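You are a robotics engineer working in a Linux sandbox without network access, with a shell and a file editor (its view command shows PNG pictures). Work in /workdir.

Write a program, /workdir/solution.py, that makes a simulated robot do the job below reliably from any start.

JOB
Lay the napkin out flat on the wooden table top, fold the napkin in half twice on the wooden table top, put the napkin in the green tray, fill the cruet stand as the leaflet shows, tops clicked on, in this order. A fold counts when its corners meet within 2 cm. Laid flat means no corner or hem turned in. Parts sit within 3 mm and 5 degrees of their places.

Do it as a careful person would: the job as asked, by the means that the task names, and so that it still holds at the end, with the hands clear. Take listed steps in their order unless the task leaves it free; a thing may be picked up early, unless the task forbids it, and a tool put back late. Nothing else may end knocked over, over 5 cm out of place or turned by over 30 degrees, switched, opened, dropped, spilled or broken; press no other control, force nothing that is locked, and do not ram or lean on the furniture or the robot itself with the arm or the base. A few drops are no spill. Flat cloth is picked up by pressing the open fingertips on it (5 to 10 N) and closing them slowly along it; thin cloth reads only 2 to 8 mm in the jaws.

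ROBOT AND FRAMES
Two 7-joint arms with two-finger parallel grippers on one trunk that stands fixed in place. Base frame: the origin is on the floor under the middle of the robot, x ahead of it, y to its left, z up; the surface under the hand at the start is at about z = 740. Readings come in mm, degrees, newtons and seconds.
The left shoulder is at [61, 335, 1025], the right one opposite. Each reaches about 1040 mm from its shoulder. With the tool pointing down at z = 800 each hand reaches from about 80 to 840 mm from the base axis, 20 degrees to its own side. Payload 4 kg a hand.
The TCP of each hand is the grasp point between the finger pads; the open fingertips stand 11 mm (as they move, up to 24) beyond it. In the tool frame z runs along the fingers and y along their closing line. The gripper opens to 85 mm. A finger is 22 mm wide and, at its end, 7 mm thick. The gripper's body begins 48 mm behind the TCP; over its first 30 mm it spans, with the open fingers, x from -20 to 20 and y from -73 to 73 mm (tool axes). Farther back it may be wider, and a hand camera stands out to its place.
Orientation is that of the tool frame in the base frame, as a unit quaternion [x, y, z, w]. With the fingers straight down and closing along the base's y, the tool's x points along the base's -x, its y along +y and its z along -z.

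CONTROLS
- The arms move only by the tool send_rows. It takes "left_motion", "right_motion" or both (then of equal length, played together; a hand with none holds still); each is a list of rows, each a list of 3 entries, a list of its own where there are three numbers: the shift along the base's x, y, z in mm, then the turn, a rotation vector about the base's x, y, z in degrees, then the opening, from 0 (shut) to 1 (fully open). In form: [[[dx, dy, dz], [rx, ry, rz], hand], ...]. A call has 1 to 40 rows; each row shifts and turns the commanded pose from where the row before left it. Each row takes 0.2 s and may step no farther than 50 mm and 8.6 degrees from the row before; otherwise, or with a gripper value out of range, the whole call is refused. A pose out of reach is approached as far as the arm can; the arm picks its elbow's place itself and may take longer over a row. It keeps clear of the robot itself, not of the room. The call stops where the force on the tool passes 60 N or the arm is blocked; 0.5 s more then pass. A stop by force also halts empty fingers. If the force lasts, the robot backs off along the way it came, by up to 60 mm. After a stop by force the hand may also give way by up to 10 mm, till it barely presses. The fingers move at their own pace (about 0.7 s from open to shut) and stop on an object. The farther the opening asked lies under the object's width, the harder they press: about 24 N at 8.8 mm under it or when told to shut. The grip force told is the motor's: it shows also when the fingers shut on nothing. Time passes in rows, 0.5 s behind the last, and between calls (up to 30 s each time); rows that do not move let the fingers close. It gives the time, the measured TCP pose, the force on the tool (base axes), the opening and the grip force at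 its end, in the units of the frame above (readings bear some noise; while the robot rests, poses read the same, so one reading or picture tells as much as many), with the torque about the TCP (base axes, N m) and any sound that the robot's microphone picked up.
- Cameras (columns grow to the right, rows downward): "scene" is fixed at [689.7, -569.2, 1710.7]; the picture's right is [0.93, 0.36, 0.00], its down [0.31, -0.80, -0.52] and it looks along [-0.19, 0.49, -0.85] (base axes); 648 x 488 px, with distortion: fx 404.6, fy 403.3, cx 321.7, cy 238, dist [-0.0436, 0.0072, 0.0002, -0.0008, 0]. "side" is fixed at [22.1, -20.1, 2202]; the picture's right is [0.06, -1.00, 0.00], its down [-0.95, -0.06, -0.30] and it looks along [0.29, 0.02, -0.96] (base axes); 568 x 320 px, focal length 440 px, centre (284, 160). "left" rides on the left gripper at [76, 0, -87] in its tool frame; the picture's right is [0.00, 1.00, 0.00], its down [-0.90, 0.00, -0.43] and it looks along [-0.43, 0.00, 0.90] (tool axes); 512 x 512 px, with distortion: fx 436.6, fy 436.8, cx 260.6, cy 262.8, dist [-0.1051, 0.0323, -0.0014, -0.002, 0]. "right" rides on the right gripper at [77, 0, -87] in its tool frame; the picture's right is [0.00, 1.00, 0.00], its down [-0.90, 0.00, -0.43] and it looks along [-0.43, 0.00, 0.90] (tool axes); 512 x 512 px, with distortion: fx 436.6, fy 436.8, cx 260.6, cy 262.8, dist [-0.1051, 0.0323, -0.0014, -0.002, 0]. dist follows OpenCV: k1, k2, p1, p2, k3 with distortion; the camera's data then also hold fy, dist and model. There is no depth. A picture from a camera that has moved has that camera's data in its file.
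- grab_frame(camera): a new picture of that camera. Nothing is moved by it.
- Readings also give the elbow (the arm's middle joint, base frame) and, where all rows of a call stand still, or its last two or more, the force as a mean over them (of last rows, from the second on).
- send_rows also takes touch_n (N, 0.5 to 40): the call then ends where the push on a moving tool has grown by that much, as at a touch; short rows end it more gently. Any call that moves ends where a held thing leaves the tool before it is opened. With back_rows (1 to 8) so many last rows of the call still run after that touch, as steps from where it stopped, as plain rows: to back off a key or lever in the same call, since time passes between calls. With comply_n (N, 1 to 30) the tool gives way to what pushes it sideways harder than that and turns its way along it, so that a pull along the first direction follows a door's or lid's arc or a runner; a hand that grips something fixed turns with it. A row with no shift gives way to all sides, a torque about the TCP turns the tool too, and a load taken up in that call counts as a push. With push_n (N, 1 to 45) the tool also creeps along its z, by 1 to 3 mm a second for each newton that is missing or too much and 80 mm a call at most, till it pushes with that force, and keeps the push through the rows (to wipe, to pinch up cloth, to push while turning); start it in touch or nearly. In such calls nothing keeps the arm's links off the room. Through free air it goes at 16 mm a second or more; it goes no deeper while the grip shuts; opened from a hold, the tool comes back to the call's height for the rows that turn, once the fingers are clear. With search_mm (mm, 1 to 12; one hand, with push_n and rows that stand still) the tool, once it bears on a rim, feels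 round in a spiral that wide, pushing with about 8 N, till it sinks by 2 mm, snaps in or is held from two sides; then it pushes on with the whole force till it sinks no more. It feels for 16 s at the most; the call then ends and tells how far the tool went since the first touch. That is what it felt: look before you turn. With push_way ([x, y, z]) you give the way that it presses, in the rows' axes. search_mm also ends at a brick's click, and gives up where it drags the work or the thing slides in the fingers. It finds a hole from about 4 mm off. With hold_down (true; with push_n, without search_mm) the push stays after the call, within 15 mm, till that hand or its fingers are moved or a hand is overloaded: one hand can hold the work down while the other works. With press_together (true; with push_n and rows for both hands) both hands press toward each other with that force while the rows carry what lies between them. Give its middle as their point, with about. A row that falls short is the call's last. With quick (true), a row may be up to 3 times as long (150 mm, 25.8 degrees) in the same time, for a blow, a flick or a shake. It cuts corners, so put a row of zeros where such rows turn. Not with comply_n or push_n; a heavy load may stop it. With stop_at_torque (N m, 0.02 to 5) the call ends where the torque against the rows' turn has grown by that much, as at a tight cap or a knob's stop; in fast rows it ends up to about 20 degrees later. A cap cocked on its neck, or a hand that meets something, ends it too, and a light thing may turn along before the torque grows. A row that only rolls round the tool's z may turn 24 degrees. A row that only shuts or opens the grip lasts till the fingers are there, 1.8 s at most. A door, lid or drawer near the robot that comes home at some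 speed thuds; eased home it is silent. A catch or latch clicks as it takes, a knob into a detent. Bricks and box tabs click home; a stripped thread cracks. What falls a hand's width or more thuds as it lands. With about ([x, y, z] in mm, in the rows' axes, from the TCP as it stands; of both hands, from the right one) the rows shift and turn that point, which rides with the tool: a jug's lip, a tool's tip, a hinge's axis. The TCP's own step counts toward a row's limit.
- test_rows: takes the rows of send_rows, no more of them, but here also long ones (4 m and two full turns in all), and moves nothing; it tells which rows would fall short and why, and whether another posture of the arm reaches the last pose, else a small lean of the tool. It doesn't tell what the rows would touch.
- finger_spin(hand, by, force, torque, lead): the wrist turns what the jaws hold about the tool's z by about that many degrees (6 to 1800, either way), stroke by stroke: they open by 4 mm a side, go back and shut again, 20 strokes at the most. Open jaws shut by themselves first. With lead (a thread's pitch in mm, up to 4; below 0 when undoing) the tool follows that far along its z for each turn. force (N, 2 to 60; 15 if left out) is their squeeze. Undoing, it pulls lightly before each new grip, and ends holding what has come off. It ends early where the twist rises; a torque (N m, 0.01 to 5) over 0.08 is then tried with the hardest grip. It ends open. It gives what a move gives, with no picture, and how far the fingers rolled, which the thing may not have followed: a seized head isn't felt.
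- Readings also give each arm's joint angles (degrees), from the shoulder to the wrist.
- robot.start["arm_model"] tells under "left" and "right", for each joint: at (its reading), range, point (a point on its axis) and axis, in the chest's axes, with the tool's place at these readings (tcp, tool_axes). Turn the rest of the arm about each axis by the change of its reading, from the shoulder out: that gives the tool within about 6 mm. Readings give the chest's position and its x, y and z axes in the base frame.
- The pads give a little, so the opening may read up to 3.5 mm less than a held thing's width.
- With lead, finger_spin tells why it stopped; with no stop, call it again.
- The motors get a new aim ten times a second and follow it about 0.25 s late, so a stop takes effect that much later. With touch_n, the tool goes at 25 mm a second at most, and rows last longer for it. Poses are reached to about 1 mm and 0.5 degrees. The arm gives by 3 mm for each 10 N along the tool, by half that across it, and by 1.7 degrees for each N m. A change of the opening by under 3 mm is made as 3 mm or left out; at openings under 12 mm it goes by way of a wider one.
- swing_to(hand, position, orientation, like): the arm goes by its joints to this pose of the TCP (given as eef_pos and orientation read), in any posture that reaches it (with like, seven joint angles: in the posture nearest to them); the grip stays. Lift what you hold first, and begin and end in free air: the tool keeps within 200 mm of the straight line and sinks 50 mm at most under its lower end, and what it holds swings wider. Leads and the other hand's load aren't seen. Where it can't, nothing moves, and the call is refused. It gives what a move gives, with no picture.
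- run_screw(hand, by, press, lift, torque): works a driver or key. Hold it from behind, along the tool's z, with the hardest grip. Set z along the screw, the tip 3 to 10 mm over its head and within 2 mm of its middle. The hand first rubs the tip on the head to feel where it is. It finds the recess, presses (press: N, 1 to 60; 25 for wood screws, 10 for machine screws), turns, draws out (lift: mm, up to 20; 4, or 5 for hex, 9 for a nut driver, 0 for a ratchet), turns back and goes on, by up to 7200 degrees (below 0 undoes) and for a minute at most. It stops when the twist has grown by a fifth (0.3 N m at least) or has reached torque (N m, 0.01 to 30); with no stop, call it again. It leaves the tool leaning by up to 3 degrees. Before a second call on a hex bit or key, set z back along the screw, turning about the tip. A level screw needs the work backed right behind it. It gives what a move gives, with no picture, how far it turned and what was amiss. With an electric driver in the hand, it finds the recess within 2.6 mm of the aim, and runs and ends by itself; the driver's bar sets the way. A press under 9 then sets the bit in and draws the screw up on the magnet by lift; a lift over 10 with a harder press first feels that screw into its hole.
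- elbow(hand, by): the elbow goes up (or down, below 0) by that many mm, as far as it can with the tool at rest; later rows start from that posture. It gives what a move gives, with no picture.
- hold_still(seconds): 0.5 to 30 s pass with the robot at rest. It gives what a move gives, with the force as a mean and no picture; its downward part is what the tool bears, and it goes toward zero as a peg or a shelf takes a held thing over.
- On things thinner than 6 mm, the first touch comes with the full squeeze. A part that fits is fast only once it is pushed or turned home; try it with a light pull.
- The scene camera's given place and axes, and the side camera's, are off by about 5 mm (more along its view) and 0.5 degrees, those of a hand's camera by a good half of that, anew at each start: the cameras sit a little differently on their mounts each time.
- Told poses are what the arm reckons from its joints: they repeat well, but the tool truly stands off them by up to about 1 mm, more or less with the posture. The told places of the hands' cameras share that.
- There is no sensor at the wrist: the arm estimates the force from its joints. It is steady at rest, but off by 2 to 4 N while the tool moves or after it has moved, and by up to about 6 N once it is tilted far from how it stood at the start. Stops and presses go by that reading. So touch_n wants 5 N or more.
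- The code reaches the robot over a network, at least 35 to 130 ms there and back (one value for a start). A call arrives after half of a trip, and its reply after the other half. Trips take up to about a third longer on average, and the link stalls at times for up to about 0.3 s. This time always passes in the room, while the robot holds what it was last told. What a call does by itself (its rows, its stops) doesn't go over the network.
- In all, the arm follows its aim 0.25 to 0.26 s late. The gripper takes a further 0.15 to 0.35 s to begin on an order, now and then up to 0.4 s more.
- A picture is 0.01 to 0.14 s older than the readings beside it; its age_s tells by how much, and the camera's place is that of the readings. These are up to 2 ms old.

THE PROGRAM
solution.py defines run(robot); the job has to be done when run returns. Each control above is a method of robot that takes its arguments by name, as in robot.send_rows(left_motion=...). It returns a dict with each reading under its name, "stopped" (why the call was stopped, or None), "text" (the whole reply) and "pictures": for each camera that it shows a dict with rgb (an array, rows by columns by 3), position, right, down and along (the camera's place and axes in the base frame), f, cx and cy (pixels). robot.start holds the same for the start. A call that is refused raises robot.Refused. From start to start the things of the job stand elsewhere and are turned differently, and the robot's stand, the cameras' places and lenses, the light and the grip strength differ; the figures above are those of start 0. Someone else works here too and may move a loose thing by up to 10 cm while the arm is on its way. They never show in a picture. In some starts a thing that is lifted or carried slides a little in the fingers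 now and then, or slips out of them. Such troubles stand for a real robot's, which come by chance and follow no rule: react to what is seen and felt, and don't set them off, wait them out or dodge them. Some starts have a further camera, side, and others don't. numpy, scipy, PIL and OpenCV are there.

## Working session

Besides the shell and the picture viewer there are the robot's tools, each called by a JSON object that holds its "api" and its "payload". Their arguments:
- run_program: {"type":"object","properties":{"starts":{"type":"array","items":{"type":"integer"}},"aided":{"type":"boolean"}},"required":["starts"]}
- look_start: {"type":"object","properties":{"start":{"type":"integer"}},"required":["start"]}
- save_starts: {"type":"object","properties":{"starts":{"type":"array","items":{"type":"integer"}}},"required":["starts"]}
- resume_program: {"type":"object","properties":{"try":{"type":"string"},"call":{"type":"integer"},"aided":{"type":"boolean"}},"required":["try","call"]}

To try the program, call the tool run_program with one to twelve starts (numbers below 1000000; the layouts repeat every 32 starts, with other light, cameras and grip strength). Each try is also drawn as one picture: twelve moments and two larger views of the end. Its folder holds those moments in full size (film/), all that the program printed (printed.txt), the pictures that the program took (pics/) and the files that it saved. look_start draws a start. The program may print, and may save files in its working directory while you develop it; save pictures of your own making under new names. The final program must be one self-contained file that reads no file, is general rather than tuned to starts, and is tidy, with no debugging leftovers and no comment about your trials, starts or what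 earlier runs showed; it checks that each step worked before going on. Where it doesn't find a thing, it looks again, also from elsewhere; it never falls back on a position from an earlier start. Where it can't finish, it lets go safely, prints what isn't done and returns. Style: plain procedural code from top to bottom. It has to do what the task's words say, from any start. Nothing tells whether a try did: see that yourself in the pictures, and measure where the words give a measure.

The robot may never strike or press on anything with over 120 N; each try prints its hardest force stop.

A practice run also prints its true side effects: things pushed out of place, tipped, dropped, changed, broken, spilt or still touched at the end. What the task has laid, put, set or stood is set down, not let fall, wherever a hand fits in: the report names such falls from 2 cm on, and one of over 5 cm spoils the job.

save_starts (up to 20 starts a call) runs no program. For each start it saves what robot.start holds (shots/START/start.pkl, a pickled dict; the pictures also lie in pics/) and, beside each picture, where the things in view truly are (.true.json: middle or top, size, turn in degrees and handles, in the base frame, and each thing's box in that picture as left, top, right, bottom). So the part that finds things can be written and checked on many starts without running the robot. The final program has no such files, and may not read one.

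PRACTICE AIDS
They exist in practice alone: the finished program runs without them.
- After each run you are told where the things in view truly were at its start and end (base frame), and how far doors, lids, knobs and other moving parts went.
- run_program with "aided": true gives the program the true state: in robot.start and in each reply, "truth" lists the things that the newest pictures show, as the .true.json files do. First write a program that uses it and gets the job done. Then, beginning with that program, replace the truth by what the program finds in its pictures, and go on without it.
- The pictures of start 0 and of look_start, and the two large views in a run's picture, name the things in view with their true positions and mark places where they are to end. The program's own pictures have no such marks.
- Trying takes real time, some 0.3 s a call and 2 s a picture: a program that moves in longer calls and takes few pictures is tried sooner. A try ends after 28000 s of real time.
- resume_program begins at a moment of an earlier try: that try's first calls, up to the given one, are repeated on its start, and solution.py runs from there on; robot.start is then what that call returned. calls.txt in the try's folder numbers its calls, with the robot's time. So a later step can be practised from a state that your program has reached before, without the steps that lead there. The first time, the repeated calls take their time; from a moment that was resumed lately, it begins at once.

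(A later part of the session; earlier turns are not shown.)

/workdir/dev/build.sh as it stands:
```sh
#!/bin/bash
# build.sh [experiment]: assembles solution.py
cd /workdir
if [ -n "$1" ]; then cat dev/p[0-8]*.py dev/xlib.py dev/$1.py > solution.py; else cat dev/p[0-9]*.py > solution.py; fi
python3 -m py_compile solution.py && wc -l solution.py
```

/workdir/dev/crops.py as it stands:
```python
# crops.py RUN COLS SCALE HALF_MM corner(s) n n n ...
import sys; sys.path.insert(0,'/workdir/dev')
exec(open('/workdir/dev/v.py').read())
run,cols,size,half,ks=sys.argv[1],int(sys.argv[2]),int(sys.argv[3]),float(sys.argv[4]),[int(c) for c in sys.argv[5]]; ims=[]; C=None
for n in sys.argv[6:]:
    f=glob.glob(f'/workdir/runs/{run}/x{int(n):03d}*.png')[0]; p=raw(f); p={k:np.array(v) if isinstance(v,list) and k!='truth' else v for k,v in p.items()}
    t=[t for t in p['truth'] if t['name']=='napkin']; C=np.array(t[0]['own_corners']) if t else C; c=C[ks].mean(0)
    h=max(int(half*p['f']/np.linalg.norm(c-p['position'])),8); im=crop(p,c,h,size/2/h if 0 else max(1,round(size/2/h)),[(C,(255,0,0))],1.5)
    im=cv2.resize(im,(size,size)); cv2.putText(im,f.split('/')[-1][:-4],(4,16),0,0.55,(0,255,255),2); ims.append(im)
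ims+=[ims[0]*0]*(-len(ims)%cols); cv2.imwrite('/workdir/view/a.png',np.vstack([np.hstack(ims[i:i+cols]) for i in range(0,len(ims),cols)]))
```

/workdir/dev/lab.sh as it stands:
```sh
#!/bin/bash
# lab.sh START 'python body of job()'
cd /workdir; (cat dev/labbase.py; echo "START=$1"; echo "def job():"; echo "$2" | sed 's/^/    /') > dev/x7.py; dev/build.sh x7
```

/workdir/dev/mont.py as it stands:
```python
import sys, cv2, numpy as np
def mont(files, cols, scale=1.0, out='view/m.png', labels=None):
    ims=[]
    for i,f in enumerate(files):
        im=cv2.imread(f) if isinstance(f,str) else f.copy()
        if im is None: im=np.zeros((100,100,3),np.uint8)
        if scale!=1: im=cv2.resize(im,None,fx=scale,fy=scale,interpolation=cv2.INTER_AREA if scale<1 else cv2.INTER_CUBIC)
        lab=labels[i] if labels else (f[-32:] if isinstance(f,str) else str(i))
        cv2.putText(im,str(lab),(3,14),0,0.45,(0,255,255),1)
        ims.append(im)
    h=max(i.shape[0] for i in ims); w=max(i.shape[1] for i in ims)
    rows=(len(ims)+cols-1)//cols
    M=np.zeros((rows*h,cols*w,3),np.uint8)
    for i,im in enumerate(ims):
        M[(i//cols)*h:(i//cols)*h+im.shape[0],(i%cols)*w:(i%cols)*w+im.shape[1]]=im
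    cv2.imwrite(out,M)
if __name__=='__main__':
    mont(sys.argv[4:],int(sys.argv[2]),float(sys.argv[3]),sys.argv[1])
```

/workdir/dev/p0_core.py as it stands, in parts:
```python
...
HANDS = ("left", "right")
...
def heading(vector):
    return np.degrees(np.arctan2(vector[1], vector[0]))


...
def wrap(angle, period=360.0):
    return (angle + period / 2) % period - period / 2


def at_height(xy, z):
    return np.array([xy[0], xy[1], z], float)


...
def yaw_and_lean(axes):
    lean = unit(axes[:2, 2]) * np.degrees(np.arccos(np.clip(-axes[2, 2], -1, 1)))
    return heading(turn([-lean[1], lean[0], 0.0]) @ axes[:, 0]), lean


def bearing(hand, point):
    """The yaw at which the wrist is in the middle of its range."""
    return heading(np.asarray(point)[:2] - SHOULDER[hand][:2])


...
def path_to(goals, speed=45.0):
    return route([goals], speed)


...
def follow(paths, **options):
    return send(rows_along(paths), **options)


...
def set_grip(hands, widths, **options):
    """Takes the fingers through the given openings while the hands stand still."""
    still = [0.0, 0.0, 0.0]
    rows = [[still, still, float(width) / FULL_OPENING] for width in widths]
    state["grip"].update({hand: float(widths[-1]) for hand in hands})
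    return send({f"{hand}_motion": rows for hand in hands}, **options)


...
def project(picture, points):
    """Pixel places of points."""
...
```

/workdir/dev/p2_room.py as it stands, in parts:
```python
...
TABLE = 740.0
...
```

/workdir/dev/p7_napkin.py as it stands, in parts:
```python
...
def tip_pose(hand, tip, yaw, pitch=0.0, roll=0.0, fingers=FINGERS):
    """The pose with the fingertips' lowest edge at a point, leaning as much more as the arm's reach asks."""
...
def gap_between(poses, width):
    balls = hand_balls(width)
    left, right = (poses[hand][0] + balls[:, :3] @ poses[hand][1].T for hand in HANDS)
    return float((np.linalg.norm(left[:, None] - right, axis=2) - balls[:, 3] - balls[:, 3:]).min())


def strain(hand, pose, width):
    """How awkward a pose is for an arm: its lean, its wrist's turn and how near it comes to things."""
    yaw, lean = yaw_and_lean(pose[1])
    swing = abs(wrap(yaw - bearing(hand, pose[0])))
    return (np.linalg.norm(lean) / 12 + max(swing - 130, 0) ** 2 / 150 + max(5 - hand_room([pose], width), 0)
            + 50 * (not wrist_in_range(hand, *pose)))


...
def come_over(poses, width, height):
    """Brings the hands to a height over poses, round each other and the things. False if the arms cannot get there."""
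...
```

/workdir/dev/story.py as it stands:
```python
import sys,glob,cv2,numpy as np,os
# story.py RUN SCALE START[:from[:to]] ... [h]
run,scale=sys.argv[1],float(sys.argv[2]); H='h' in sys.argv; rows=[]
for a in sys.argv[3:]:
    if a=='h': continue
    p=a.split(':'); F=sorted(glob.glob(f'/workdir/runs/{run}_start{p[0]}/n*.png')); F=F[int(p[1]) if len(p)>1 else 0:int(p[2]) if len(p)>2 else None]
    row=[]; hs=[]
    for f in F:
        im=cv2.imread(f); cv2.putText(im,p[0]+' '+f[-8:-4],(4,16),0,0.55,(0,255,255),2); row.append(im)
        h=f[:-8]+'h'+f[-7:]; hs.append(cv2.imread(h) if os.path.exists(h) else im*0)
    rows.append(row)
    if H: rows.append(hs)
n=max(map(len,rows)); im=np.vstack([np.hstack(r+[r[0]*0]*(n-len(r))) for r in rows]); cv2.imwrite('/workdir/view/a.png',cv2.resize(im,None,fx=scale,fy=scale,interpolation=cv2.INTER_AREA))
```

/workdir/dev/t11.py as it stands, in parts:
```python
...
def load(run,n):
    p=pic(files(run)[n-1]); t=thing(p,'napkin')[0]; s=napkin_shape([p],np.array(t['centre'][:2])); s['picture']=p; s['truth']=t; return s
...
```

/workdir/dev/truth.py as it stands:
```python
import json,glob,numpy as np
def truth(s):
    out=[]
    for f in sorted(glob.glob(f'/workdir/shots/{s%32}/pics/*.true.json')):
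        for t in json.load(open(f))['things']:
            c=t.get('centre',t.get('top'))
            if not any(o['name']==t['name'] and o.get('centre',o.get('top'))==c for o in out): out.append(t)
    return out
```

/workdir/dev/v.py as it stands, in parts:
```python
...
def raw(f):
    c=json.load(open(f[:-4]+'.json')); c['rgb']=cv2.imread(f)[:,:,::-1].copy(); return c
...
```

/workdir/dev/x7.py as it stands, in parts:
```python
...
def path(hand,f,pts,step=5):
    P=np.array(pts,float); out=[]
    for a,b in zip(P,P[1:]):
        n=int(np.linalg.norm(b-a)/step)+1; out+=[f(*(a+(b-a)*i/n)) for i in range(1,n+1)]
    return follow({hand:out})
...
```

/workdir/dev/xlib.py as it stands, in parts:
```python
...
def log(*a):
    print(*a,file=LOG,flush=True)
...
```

View /workdir/view/a.png

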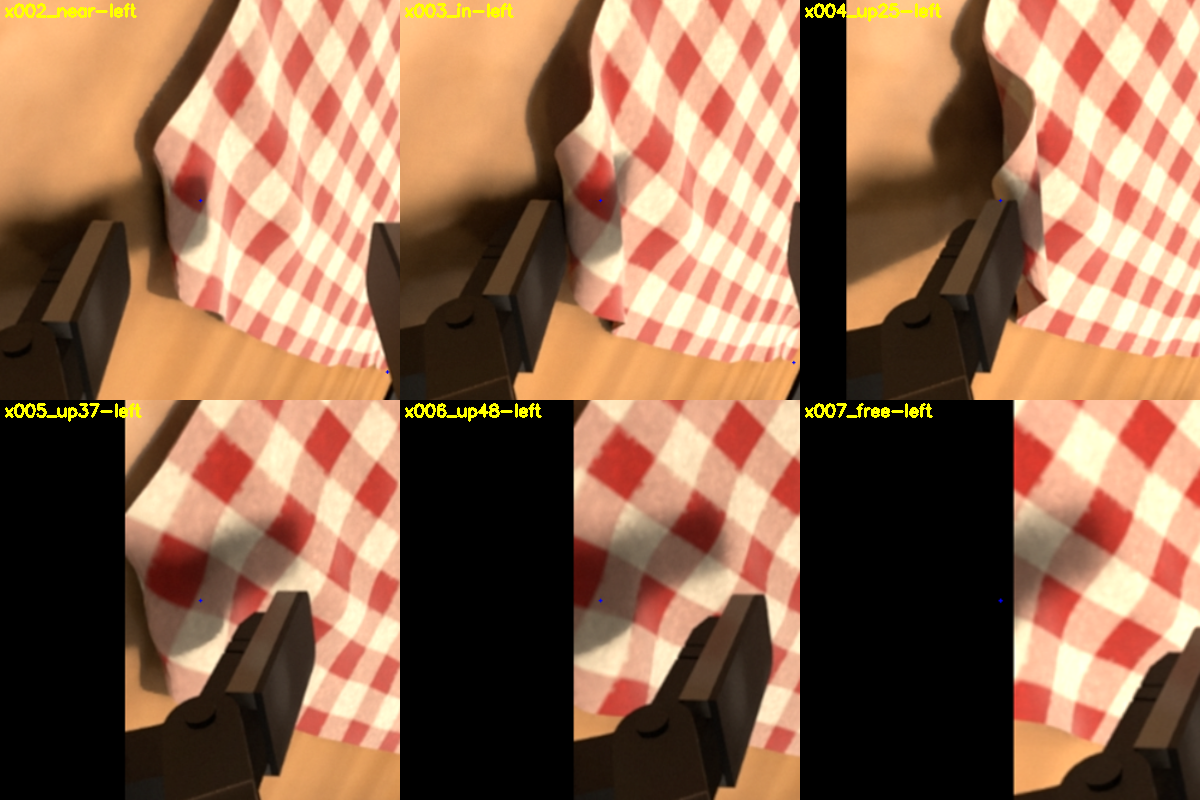

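```bash
cd /workdir; dev/lab.sh 194 'S=see_napkin(work_middle()-[80,0]); c,d,h=corner_geo(S,2); log(c,d,h); yaw=heading(d)-90; R=lambda t:rel(t,3,h,d)
f=lambda s,z,lean=50:nose(h+d*s,z,yaw,d,lean,60)
come_over({"left":f(15,6)},60,30); move("left",*f(15,7),speed=8)
path("left",f,[(15,7),(12,6),(-12,6),(-16,15),(-22,23)],3); R("up")
path("left",f,[(-22,23),(-30,22)],3); R("in30")
path("left",f,[(-30,22),(-38,16)],3); R("in38")
path("left",f,[(-38,16),(-44,9),(-45,5)],3); R("down")
path("left",f,[(-45,5),(-20,5)],3); R("out20")
path("left",f,[(-20,5),(8,5)],3); R("out")
shift(["left"],UP*50,20); see_napkin(work_middle()-[80,0])'
```

```text
2264 solution.py
```

{"api": "resume_program", "payload": {"try": "063_start194", "call": 171, "aided": true}}

```text
start 194: the program ran to its end; ended at 287 s after 26 calls; force stops 0; side effects: none; picture: runs/067_start194/film.png
truly, at the start (base frame, mm): napkin middle [413.0, -123.0, 754.0], its own corners [[389.0, -79.0, 741.0], [451.0, -65.0, 788.0], [554.0, -161.0, 741.0], [339.0, -196.0, 741.0]], 35% lying open; wooden table top top [585.0, -285.0, 740.0], turned -90.0 degrees; napkin tray top [331.0, 219.0, 745.0], turned -90.0 degrees; cruet stand middle [308.0, -381.0, 761.0], turned 28.0 degrees; oil cruet middle [475.0, -260.0, 794.0], turned 125.0 degrees; vinegar cruet middle [566.0, -471.0, 802.0], turned -141.0 degrees; cheese shaker middle [482.0, -365.0, 784.0], turned 81.0 degrees; chili shaker middle [475.0, -497.0, 784.0], turned 147.0 degrees; pourer middle [262.0, -571.0, 753.0], turned -100.0 degrees; pourer middle [379.0, -608.0, 753.0], turned 142.0 degrees; shaker top middle [454.0, -619.0, 748.0], turned 133.0 degrees; shaker top middle [585.0, -613.0, 748.0], turned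 -24.0 degrees; white serving board middle [425.0, -425.0, 744.0], turned -90.0 degrees; green tray middle [331.0, 219.0, 751.0], turned -90.0 degrees; cruet leaflet middle [756.0, -263.0, 873.0], turned -93.0 degrees
truly, at the end (base frame, mm): napkin middle [403.0, -75.0, 741.0], its own corners [[551.0, -239.0, 741.0], [247.0, -220.0, 741.0], [258.0, 84.0, 744.0], [517.0, 30.0, 751.0]], 94% lying open; wooden table top top [585.0, -285.0, 740.0], turned -90.0 degrees; napkin tray top [331.0, 219.0, 745.0], turned -90.0 degrees; cruet stand middle [305.0, -718.0, 753.0], turned 27.0 degrees; oil cruet middle [562.0, -390.0, 802.0], turned 124.0 degrees; vinegar cruet middle [566.0, -471.0, 802.0], turned -141.0 degrees; cheese shaker middle [473.0, -390.0, 784.0], turned 80.0 degrees; chili shaker middle [475.0, -497.0, 784.0], turned 147.0 degrees; pourer middle [262.0, -571.0, 753.0], turned -100.0 degrees; pourer middle [379.0, -608.0, 753.0], turned 142.0 degrees; shaker top middle [454.0, -619.0, 748.0], turned 133.0 degrees; shaker top middle [585.0, -613.0, 748.0], turned -24.0 degrees; white serving board middle [425.0, -425.0, 744.0], turned -90.0 degrees; cruet leaflet middle [756.0, -263.0, 873.0], turned -93.0 degrees
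  SEE n001.png 0.94  st22 sides [310. 308. 298. 312.] z [1. 1. 4. 1.] top 754.0 mid [ 372. -103.]
[531.7  39.9] [0.7 0.7] [510.9  21.5]
  REL up x002 out -26 side -1 z 7 top 28 [60.4, 84.7] [-1. -1. -3.] c8
  REL in30 x003 out -29 side 2 z 7 top 27 [60.4, 84.7] [ 0. -1. -1.] c10
  REL in38 x004 out -36 side 1 z 14 top 15 [60.4, 84.7] [-0.  0. -1.] c12
  REL down x005 out -44 side 2 z 4 top 14 [60.0, 84.7] [-1. -1.  2.] c14
  REL out20 x006 out -19 side 1 z 4 top 18 [60.0, 84.7] [-4. -1. -0.] c16
  REL out x007 out 9 side 2 z 4 top 13 [60.0, 84.7] [-3. -1. -0.] c18
  SEE n009.png 0.94  st52 sides [312. 315. 302. 305.] z [ 1.  1.  4. 11.] top 754.0 mid [404. -74.]
DONE job t286 real 76
```

```bash
cd /workdir; python3 dev/crops.py 067_start194 3 400 60 3 2 3 4 5 6 7
```

```text
(no output)
```

View /workdir/view/a.png

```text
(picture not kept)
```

```bash
cd /workdir; ls runs/067_start194 | head -40 | tr '\n' ' '; python3 dev/crops.py 067_start194 2 450 70 3 1 9
```

```text
calls.txt film film.png joints.txt log.txt n001.png n009.png pics printed.txt solution.py x001_see_napkin.json x001_see_napkin.png x002_up-left.json x002_up-left.png x003_in30-left.json x003_in30-left.png x004_in38-left.json x004_in38-left.png x005_down-left.json x005_down-left.png x006_out20-left.json x006_out20-left.png x007_out-left.json x007_out-left.png x008_see_napkin.json x008_see_napkin.png x009_see_napkin.json x009_see_napkin.png 
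```

View /workdir/view/a.png

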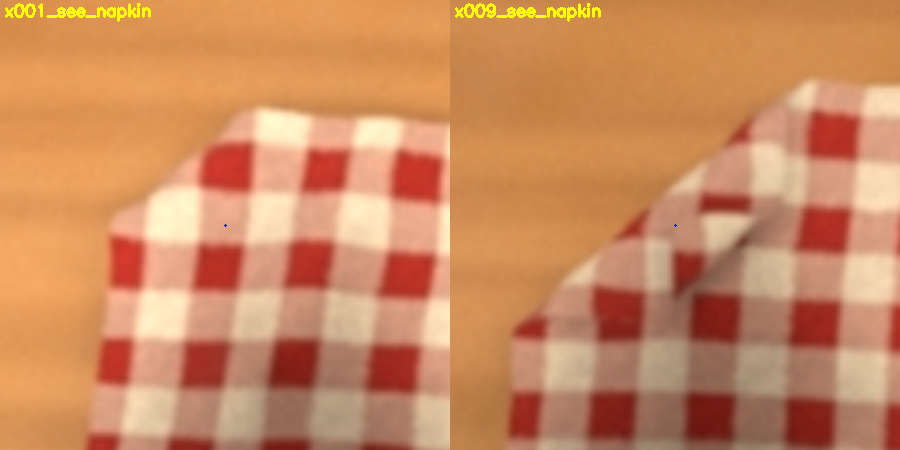

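```bash
cd /workdir; cat >> dev/labbase.py <<'E'
def set_up(c,d,s,z,mid):
    hand='left' if c[1]>mid[1] else 'right'; other=HANDS[hand=='left']; best=[]
    for y1 in (90,-90):
        for y2 in range(0,360,30):
            P={hand:tip_pose(hand,at_height(c+d*s,TABLE+z),heading(d)+y1,fingers=24.4),other:tip_pose(other,at_height(mid,TABLE+6),y2,fingers=24.4)}
            Q={**P,hand:tip_pose(hand,at_height(c-d*85,TABLE+z),heading(d)+y1,fingers=24.4)}
            best.append((sum(strain(h,P[h],0)+abs(wrap(yaw_and_lean(P[h][1])[0]-bearing(h,P[h][0])))/90 for h in P)+max(50-gap_between(Q,0),0)/4,len(best),heading(d)+y1,P))
    cost,_,yaw,P=min(best); log('  setup',hand,round(cost,1),round(yaw),come_over(P,0,35)); follow(path_to(P,10))
    set_grip([other],[0]*6,push_n=14,hold_down=True)
    return hand,other,lambda s,z:tip_pose(hand,at_height(c+d*s,TABLE+z),yaw,fingers=24.4)
E
dev/lab.sh 194 'S=see_napkin(work_middle()-[80,0]); c,d,h=corner_geo(S,2); log(c,d,h); mid=S["cells"].mean(0); R=lambda t:rel(t,3,h,d)
hand,other,g=set_up(h,d,20,2,mid); f=lambda s,z:g(s+7,z)
path(hand,f,[(13,2),(-8,2),(-15,11),(-24,18)],3); R("up")
path(hand,f,[(-24,18),(-38,17)],3); R("in38")
path(hand,f,[(-38,17),(-50,11),(-54,6)],3); set_grip([hand],[0]*4,push_n=3); R("down")
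for i in range(3): shift([hand],at_height(d*26,0),5,push_n=3); R(f"out{i}")
shift(HANDS,UP*60,20); S=see_napkin(work_middle()-[80,0]); mid=S["cells"].mean(0)
for k,o in ((0,1),(3,2)):
    c,d,h=corner_geo(S,k); log(c,d,h)
    hand,other,g=set_up(c,d,-80,5,mid); R=lambda t:rel(t,o,c,d,(hand,)); set_grip([hand],[0]*5,push_n=3); R("on")
    for i in range(3): shift([hand],at_height(d*30,0),6,push_n=3); R(f"iron{i}")
    shift(HANDS,UP*60,20); S=see_napkin(work_middle()-[80,0]); mid=S["cells"].mean(0)
add_relief(S,view_aslant("left",S["picture"]))'
```

```text
2277 solution.py
```

{"api": "resume_program", "payload": {"try": "063_start194", "call": 171, "aided": true}}

```text
start 194: the program ran to its end; ended at 338 s after 66 calls; force stops 0; side effects: none; picture: runs/068_start194/film.png
truly, at the start (base frame, mm): napkin middle [413.0, -123.0, 754.0], its own corners [[389.0, -79.0, 741.0], [451.0, -65.0, 788.0], [554.0, -161.0, 741.0], [339.0, -196.0, 741.0]], 35% lying open; wooden table top top [585.0, -285.0, 740.0], turned -90.0 degrees; napkin tray top [331.0, 219.0, 745.0], turned -90.0 degrees; cruet stand middle [308.0, -381.0, 761.0], turned 28.0 degrees; oil cruet middle [475.0, -260.0, 794.0], turned 125.0 degrees; vinegar cruet middle [566.0, -471.0, 802.0], turned -141.0 degrees; cheese shaker middle [482.0, -365.0, 784.0], turned 81.0 degrees; chili shaker middle [475.0, -497.0, 784.0], turned 147.0 degrees; pourer middle [262.0, -571.0, 753.0], turned -100.0 degrees; pourer middle [379.0, -608.0, 753.0], turned 142.0 degrees; shaker top middle [454.0, -619.0, 748.0], turned 133.0 degrees; shaker top middle [585.0, -613.0, 748.0], turned -24.0 degrees; white serving board middle [425.0, -425.0, 744.0], turned -90.0 degrees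; green tray middle [331.0, 219.0, 751.0], turned -90.0 degrees; cruet leaflet middle [756.0, -263.0, 873.0], turned -93.0 degrees
truly, at the end (base frame, mm): napkin middle [367.0, -91.0, 742.0], its own corners [[519.0, -250.0, 741.0], [224.0, -223.0, 741.0], [224.0, 76.0, 743.0], [475.0, 10.0, 755.0]], 88% lying open; wooden table top top [585.0, -285.0, 740.0], turned -90.0 degrees; napkin tray top [331.0, 219.0, 745.0], turned -90.0 degrees; cruet stand middle [305.0, -718.0, 753.0], turned 27.0 degrees; oil cruet middle [562.0, -390.0, 802.0], turned 124.0 degrees; vinegar cruet middle [566.0, -471.0, 802.0], turned -141.0 degrees; cheese shaker middle [473.0, -390.0, 784.0], turned 80.0 degrees; chili shaker middle [475.0, -497.0, 784.0], turned 147.0 degrees; pourer middle [262.0, -571.0, 753.0], turned -100.0 degrees; pourer middle [379.0, -608.0, 753.0], turned 142.0 degrees; shaker top middle [454.0, -619.0, 748.0], turned 133.0 degrees; shaker top middle [585.0, -613.0, 748.0], turned -24.0 degrees; white serving board middle [425.0, -425.0, 744.0], turned -90.0 degrees; cruet leaflet middle [756.0, -263.0, 873.0], turned -93.0 degrees
  SEE n001.png 0.94  st21 sides [310. 307. 298. 313.] z [1. 1. 4. 1.] top 754.0 mid [ 373. -103.]
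[531.7  39.7] [0.7 0.7] [511.4  21.7]
  setup left 13.7 -48 True
  REL up x002 out -31 side 2 z 2 top 25 [0.0, 0.0] [-0.  2. -1.] c9
  REL in38 x003 out -38 side 1 z 14 top 16 [0.0, 0.0] [ 1.  1. -1.] c11
  REL down x004 out -52 side 2 z 1 top 14 [0.0, 0.0] [-2.  2.  4.] c14
  REL out0 x005 out -28 side 2 z 1 top 14 [0.0, 0.0] [-3. -0.  2.] c16
  REL out1 x006 out -3 side 2 z 1 top 14 [0.0, 0.0] [-4. -0.  4.] c18
  REL out2 x007 out -27 side -3 z 15 top 16 [0.0, 0.0] [-2. -1.  3.] c20
  SEE n008.png 0.91  st29 sides [315. 293. 285. 310.] z [ 1.  1.  4. 14.] top 756.0 mid [376. -98.]
[ 210.7 -243. ] [-0.7 -0.7] [ 222.6 -232.4]
  setup right 5.0 -48 True
  REL on x009 out -19 side 14 z 1 top 16 [0.0, 0.0] [ 1. -0.  3.] c32
  REL iron0 x010 out -19 side 14 z 1 top 16 [0.0, 0.0] [-0.  1.  2.] c34
  REL iron1 x011 out -19 side 14 z 1 top 16 [0.0, 0.0] [-0.  1.  2.] c36
  REL iron2 x012 out -19 side 14 z 1 top 16 [0.0, 0.0] [-0.  0.  2.] c38
  SEE n013.png 0.91  st29 sides [316. 294. 284. 310.] z [ 1.  1.  4. 14.] top 756.0 mid [376. -98.]
[243.   65.7] [-0.7  0.7] [245.7  62.7]
  setup left 5.6 221 True
  REL on x014 out 1 side 6 z 4 top 16 [0.0, 0.0] [-1. -0. -0.] c50
  REL iron0 x015 out 19 side 9 z 6 top 17 [0.0, 0.0] [ 2. -3.  3.] c52
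  REL iron1 x016 out 25 side 8 z 20 top 20 [0.0, 0.0] [ 1. -4.  2.] c54
  REL iron2 x017 out 30 side 2 z 16 top 17 [0.0, 0.0] [ 2. -4.  2.] c56
  SEE n018.png 0.88  st25 sides [316. 296. 284. 291.] z [ 1.  1.  3. 15.] top 756.0 mid [368. -93.]
DONE job t338 real 229
```

```bash
cd /workdir; grep '^    ' runs/068_start194/log.txt | cut -c1-200 | head -24; python3 dev/crops.py 068_start194 6 260 60 3 2 3 4 5 6 7; cp view/a.png view/b.png;  python3 dev/story.py 068 0.975 194; python3 - <<'E'
import cv2,numpy as np
a,b=cv2.imread('/workdir/view/a.png'),cv2.imread('/workdir/view/b.png'); cv2.imwrite('/workdir/view/a.png',np.vstack([b,cv2.resize(a,(b.shape[1],a.shape[0]))]))
E
```

```text
    c7 t269 r[ 372.5 -104.6  765.1] F[-2. -2. 14.] o0.0 {'push_n': 14, 'hold_down': True}   
    c13 t278 l[476.3  -9.1 765.7] F[-2.  2.  4.] o0.0 {'push_n': 3}   
    c15 t280 l[494.7   6.6 765.7] F[-3. -0.  2.] o0.0 {'push_n': 3}   
    c17 t282 l[513.4  23.9 765.4] F[-4. -0.  4.] o0.0 {'push_n': 3}   
    c19 t284 l[533.2  42.3 764. ] F[-2. -1.  3.] o0.0 {'push_n': 3}   
    c30 t300 l[ 374.5 -102.8  765.2] F[-2.  2. 14.] o0.0 {'push_n': 14, 'hold_down': True}   
    c31 t301 r[ 270.5 -189.9  769.7] F[ 1. -0.  3.] o0.0 {'push_n': 3}   
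    c33 t302 r[ 257.4 -201.1  769.6] F[-0.  1.  2.] o0.0 {'push_n': 3}  ['right hand out of reach, approached as far as the arm can: row 4 (row 4: joint 4 at its end (1 is at the shoulder); short by 3
    c35 t303 r[ 257.6 -200.9  769.5] F[-0.  1.  2.] o0.0 {'push_n': 3}  ['right hand out of reach, approached as far as the arm can: row 1 (row 1: joint 4 at its end (1 is at the shoulder); short by 4
    c37 t304 r[ 257.6 -200.9  769.5] F[-0.  0.  2.] o0.0 {'push_n': 3}  ['right hand out of reach, approached as far as the arm can: row 1 (row 1: joint 4 at its end (1 is at the shoulder); short by 4
    c48 t320 r[ 373.8 -101.6  765.3] F[-3. -1. 15.] o0.0 {'push_n': 14, 'hold_down': True}   
    c49 t322 l[296.    5.6 766.3] F[-1. -0. -0.] o0.0 {'push_n': 3}   
    c51 t324 l[277.6  26.1 765.3] F[ 2. -3.  3.] o0.0 {'push_n': 3}   
    c53 t326 l[257.9  48.3 765.2] F[ 1. -4.  2.] o0.0 {'push_n': 3}   
    c55 t327 l[238.1  70.4 765.2] F[ 2. -4.  2.] o0.0 {'push_n': 3}   
```

View /workdir/view/a.png

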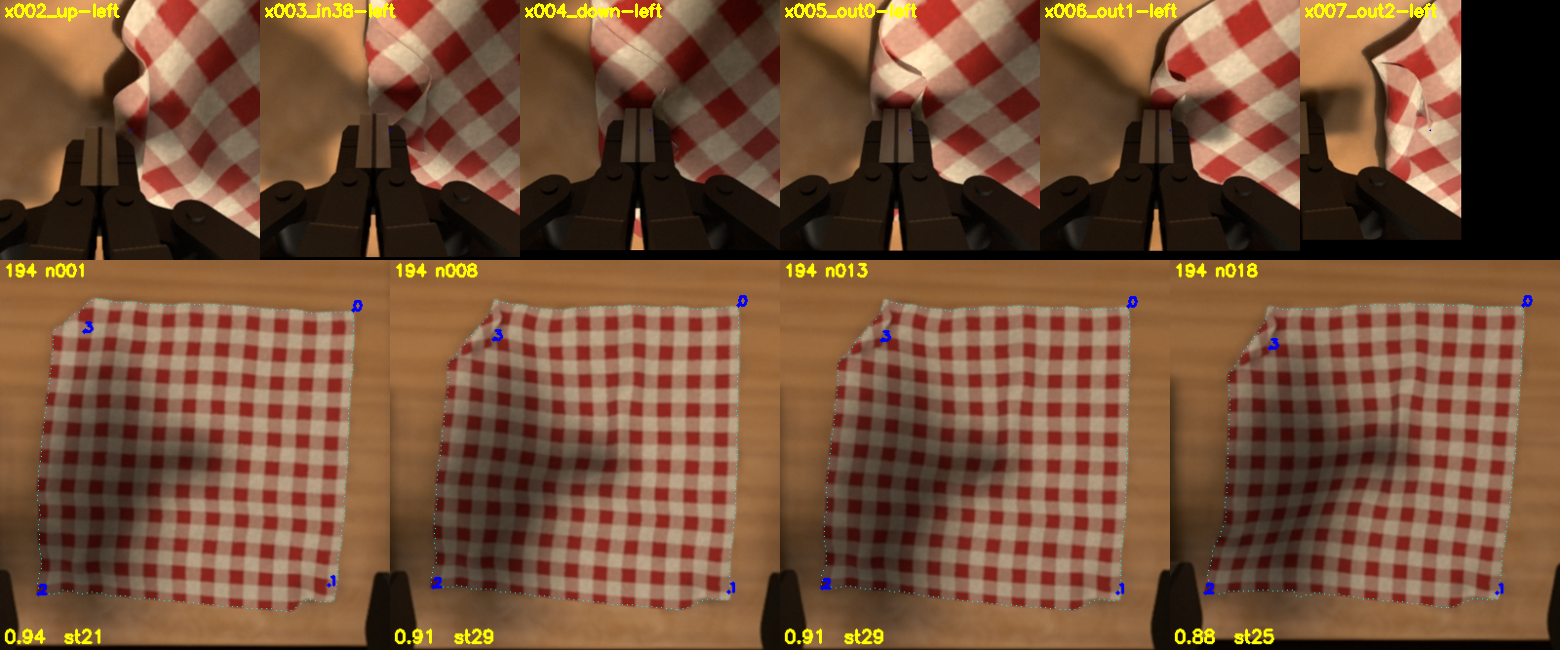

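```bash
cd /workdir
python3 - <<'E'
import sys; sys.path.insert(0,'/workdir/dev')
import json,glob,numpy as np
for s in range(32):
    T={}
    for f in glob.glob(f'/workdir/shots/{s}/pics/*.true.json'):
        d=json.load(open(f)); d=d if isinstance(d,list) else d.get('things',d.get('truth'))
        for t in d: T.setdefault(t['name'],t)
    n=T['napkin']; C=np.array(n['own_corners']); b=T['white serving board']['centre']
    print(s,'edge',int(b[0]-250),'c2',(C[2]-[0,0,740]).astype(int).tolist(),'c3',(C[3]-[0,0,740]).astype(int).tolist(),'d23',int(np.linalg.norm(C[2]-C[3])),'ang',int(np.degrees(np.arctan2(*(C[2]-C[3])[1::-1]))),'stand',[int(v) for v in T['cruet stand']['centre'][:2]] if 'cruet stand' in T else None,'boardy',int(b[1]+115))
E
python3 - <<'E'
import cv2,glob,numpy as np
ims=[]
for r in ['063_start194','063_start199','063_start204','063_start196','037_start126','038_start130','063_start197','063_start209']:
    F=sorted(glob.glob(f'/workdir/runs/{r}/n*.png'))
    if F: im=cv2.imread(F[0]); im=cv2.resize(im,(400,400)); cv2.putText(im,r,(4,16),0,0.55,(0,255,255),2); ims.append(im)
ims+=[ims[0]*0]*(-len(ims)%4); cv2.imwrite('/workdir/view/a.png',np.vstack([np.hstack(ims[i:i+4]) for i in range(0,len(ims),4)]))
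E
```

```text
0 edge 225 c2 [559, 19, 1] c3 [340, -84, 7] d23 242 ang 25 stand [383, -164] boardy -160
1 edge 175 c2 [500, -48, 18] c3 [328, -193, 1] d23 225 ang 40 stand [368, -278] boardy -210
2 edge 175 c2 [554, -162, 1] c3 [339, -196, 1] d23 217 ang 8 stand [308, -381] boardy -310
3 edge 175 c2 [616, -64, 2] c3 [394, -199, 1] d23 259 ang 31 stand [308, -298] boardy -260
4 edge 175 c2 [534, 57, 12] c3 [380, -91, 1] d23 213 ang 43 stand [350, -235] boardy -160
5 edge 225 c2 [613, -37, 1] c3 [382, -131, 1] d23 249 ang 22 stand [365, -217] boardy -210
6 edge 225 c2 [576, -48, 1] c3 [338, -134, 1] d23 253 ang 19 stand [350, -249] boardy -260
7 edge 325 c2 [733, -154, 1] c3 [512, -263, 1] d23 246 ang 26 stand [444, -418] boardy -360
8 edge 275 c2 [685, -20, 1] c3 [489, -123, 1] d23 221 ang 27 stand [450, -285] boardy -210
9 edge 175 c2 [581, -14, 1] c3 [332, -117, 1] d23 269 ang 22 stand [316, -224] boardy -210
10 edge 175 c2 [534, -57, 1] c3 [295, -136, 1] d23 251 ang 18 stand [339, -268] boardy -260
11 edge 226 c2 [641, 6, 1] c3 [380, -35, 1] d23 264 ang 8 stand [382, -205] boardy -157
12 edge 275 c2 [627, -11, 6] c3 [418, -89, 1] d23 223 ang 20 stand [406, -177] boardy -160
13 edge 175 c2 [514, -36, 1] c3 [321, -90, 1] d23 200 ang 15 stand [304, -203] boardy -210
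14 edge 225 c2 [611, -68, 1] c3 [363, -135, 1] d23 256 ang 15 stand [350, -339] boardy -260
15 edge 275 c2 [639, -97, 1] c3 [438, -182, 1] d23 218 ang 22 stand [450, -335] boardy -260
16 edge 275 c2 [674, -57, 1] c3 [446, -188, 32] d23 264 ang 29 stand [500, -180] boardy -210
17 edge 175 c2 [559, -101, 1] c3 [364, -230, 1] d23 233 ang 33 stand [347, -292] boardy -310
18 edge 175 c2 [584, -180, 1] c3 [353, -293, 32] d23 259 ang 26 stand [342, -322] boardy -310
19 edge 225 c2 [636, -7, 1] c3 [421, -64, 1] d23 222 ang 14 stand [370, -175] boardy -160
20 edge 175 c2 [645, -133, 1] c3 [428, -257, 1] d23 249 ang 29 stand [350, -385] boardy -310
21 edge 275 c2 [588, -18, 1] c3 [373, -118, 1] d23 237 ang 24 stand [450, -285] boardy -210
22 edge 275 c2 [676, -6, 1] c3 [495, -84, 2] d23 197 ang 23 stand [439, -182] boardy -160
23 edge 325 c2 [732, -206, 1] c3 [509, -313, 36] d23 249 ang 25 stand [512, -316] boardy -310
24 edge 325 c2 [746, -91, 1] c3 [537, -216, 4] d23 243 ang 30 stand [506, -365] boardy -310
25 edge 225 c2 [602, 41, 1] c3 [358, -37, 1] d23 256 ang 17 stand [356, -146] boardy -160
26 edge 167 c2 [485, -87, 1] c3 [289, -145, 1] d23 204 ang 16 stand [306, -338] boardy -260
27 edge 175 c2 [506, -142, 3] c3 [396, -275, 27] d23 174 ang 50 stand [317, -294] boardy -310
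28 edge 275 c2 [634, 11, 4] c3 [445, -126, 1] d23 233 ang 35 stand [434, -221] boardy -210
29 edge 175 c2 [541, 12, 3] c3 [346, -89, 1] d23 219 ang 27 stand [340, -231] boardy -210
30 edge 175 c2 [541, -10, 1] c3 [366, -92, 1] d23 193 ang 25 stand [308, -265] boardy -210
31 edge 325 c2 [761, -181, 1] c3 [512, -262, 1] d23 261 ang 18 stand [445, -416] boardy -360
```

View /workdir/view/a.png

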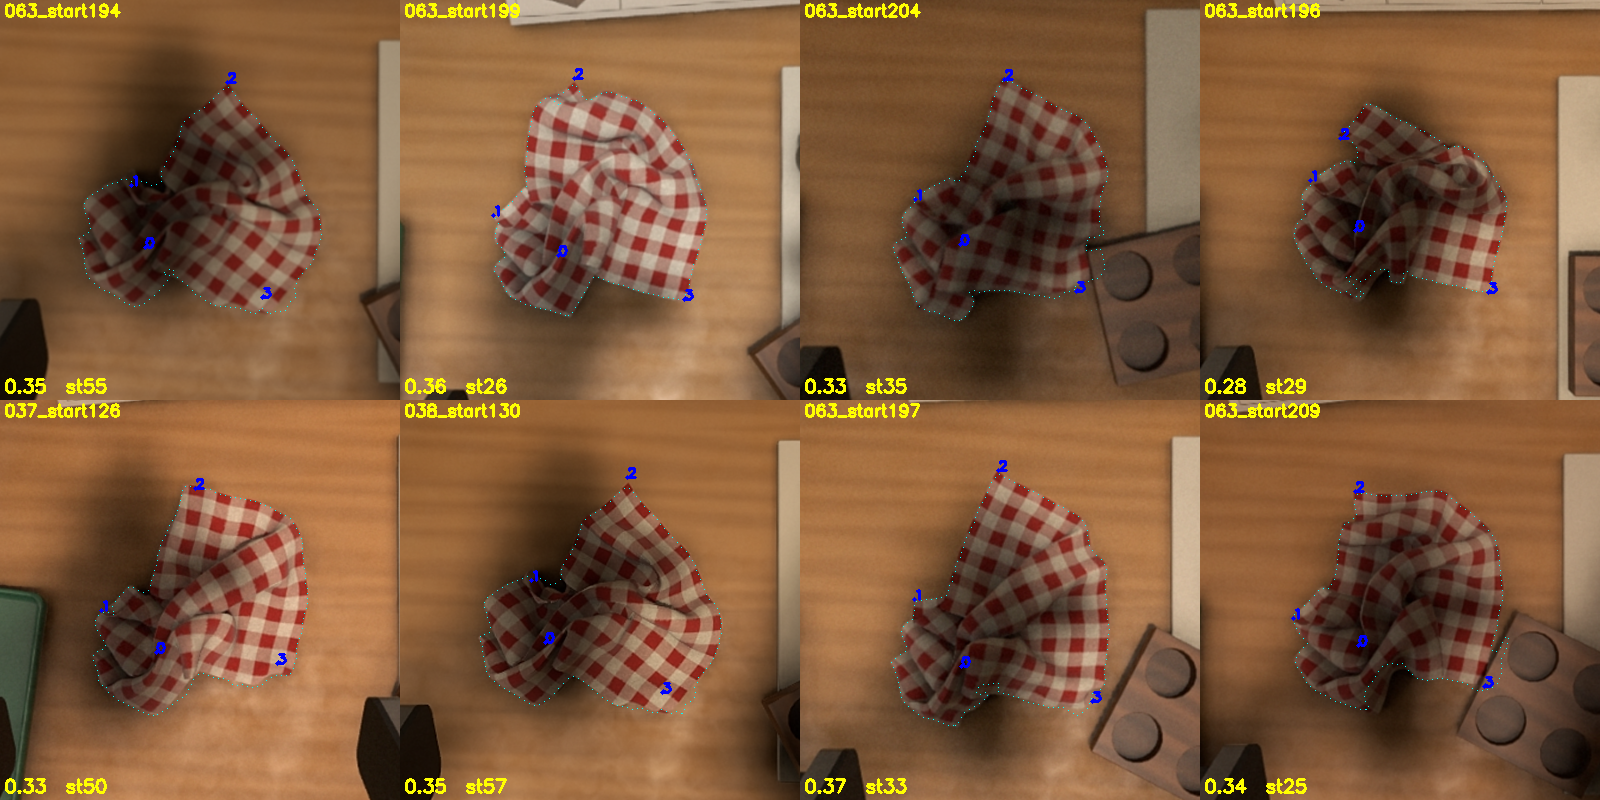

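```bash
cd /workdir; cat > dev/zoom.py <<'E'
# zoom.py HALF file:x:y ...  plan view at 4 px/mm with a 10 mm grid
import sys; sys.path.insert(0,'/workdir/dev')
exec(open('/workdir/dev/v.py').read())
half=float(sys.argv[1]); ims=[]
for a in sys.argv[2:]:
    g,x,y=a.split(':'); f=sorted(glob.glob('/workdir/runs/'+g+'*.png'))[0]; p=raw(f); p={k:np.array(v) if isinstance(v,list) and k!='truth' else v for k,v in p.items()}
    o=np.linspace(-half,half,440); P=np.stack(np.meshgrid(float(x)-o,float(y)-o,[745.],indexing='ij'),-1)[:,:,0]
    im=cv2.remap(p['rgb'][:,:,::-1].copy(),project(p,P).astype(np.float32),None,cv2.INTER_CUBIC); im=np.clip(im*(230/np.percentile(im,98)),0,255).astype(np.uint8)
    for u in np.arange(-half+10,half,10):
        for v in np.arange(-half+10,half,10): cv2.circle(im,(int((u+half)*220/half),int((v+half)*220/half)),3 if u==v==0 else 1,(255,0,0),-1)
    cv2.putText(im,a,(4,16),0,0.5,(0,255,255),2); ims.append(im)
cv2.imwrite('/workdir/view/a.png',np.hstack(ims))
E
ls runs/038_start130/x*see* runs/037_start126/x*see* | head -4; python3 dev/zoom.py 60 '038_start130/x*see:339:-196' '037_start126/x*see:366:-92' '063_start199/x*see:733:-154'
```

```text
runs/037_start126/x007_see_napkin.json
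runs/037_start126/x007_see_napkin.png
runs/037_start126/x008_see_napkin.json
runs/037_start126/x008_see_napkin.png
```

View /workdir/view/a.png

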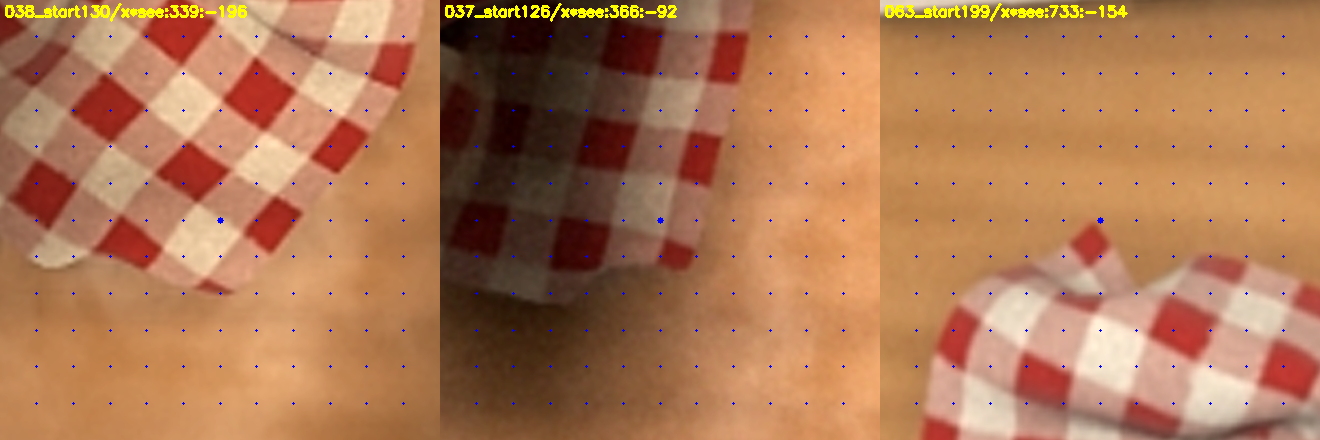

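{"api": "save_starts", "payload": {"starts": [226,258,290,322,354,386,418,450,254,286,246,239]}}

```text
shots/226: start.pkl, pics/000_scene.true.json, pics/000_right.true.json, pics/000_left.true.json, pics/000_side.true.json
shots/258: start.pkl, pics/000_scene.true.json, pics/000_right.true.json, pics/000_left.true.json, pics/000_side.true.json
shots/290: start.pkl, pics/000_scene.true.json, pics/000_right.true.json, pics/000_left.true.json, pics/000_side.true.json
shots/322: start.pkl, pics/000_scene.true.json, pics/000_right.true.json, pics/000_left.true.json, pics/000_side.true.json
shots/354: start.pkl, pics/000_scene.true.json, pics/000_right.true.json, pics/000_left.true.json, pics/000_side.true.json
shots/386: start.pkl, pics/000_scene.true.json, pics/000_right.true.json, pics/000_left.true.json, pics/000_side.true.json
shots/418: start.pkl, pics/000_scene.true.json, pics/000_right.true.json, pics/000_left.true.json, pics/000_side.true.json
shots/450: start.pkl, pics/000_scene.true.json, pics/000_right.true.json, pics/000_left.true.json, pics/000_side.true.json
shots/254: start.pkl, pics/000_scene.true.json, pics/000_right.true.json, pics/000_left.true.json, pics/000_side.true.json
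shots/286: start.pkl, pics/000_scene.true.json, pics/000_right.true.json, pics/000_left.true.json, pics/000_side.true.json
shots/246: start.pkl, pics/000_scene.true.json, pics/000_right.true.json, pics/000_left.true.json, pics/000_side.true.json
shots/239: start.pkl, pics/000_scene.true.json, pics/000_right.true.json, pics/000_left.true.json, pics/000_side.true.json
```

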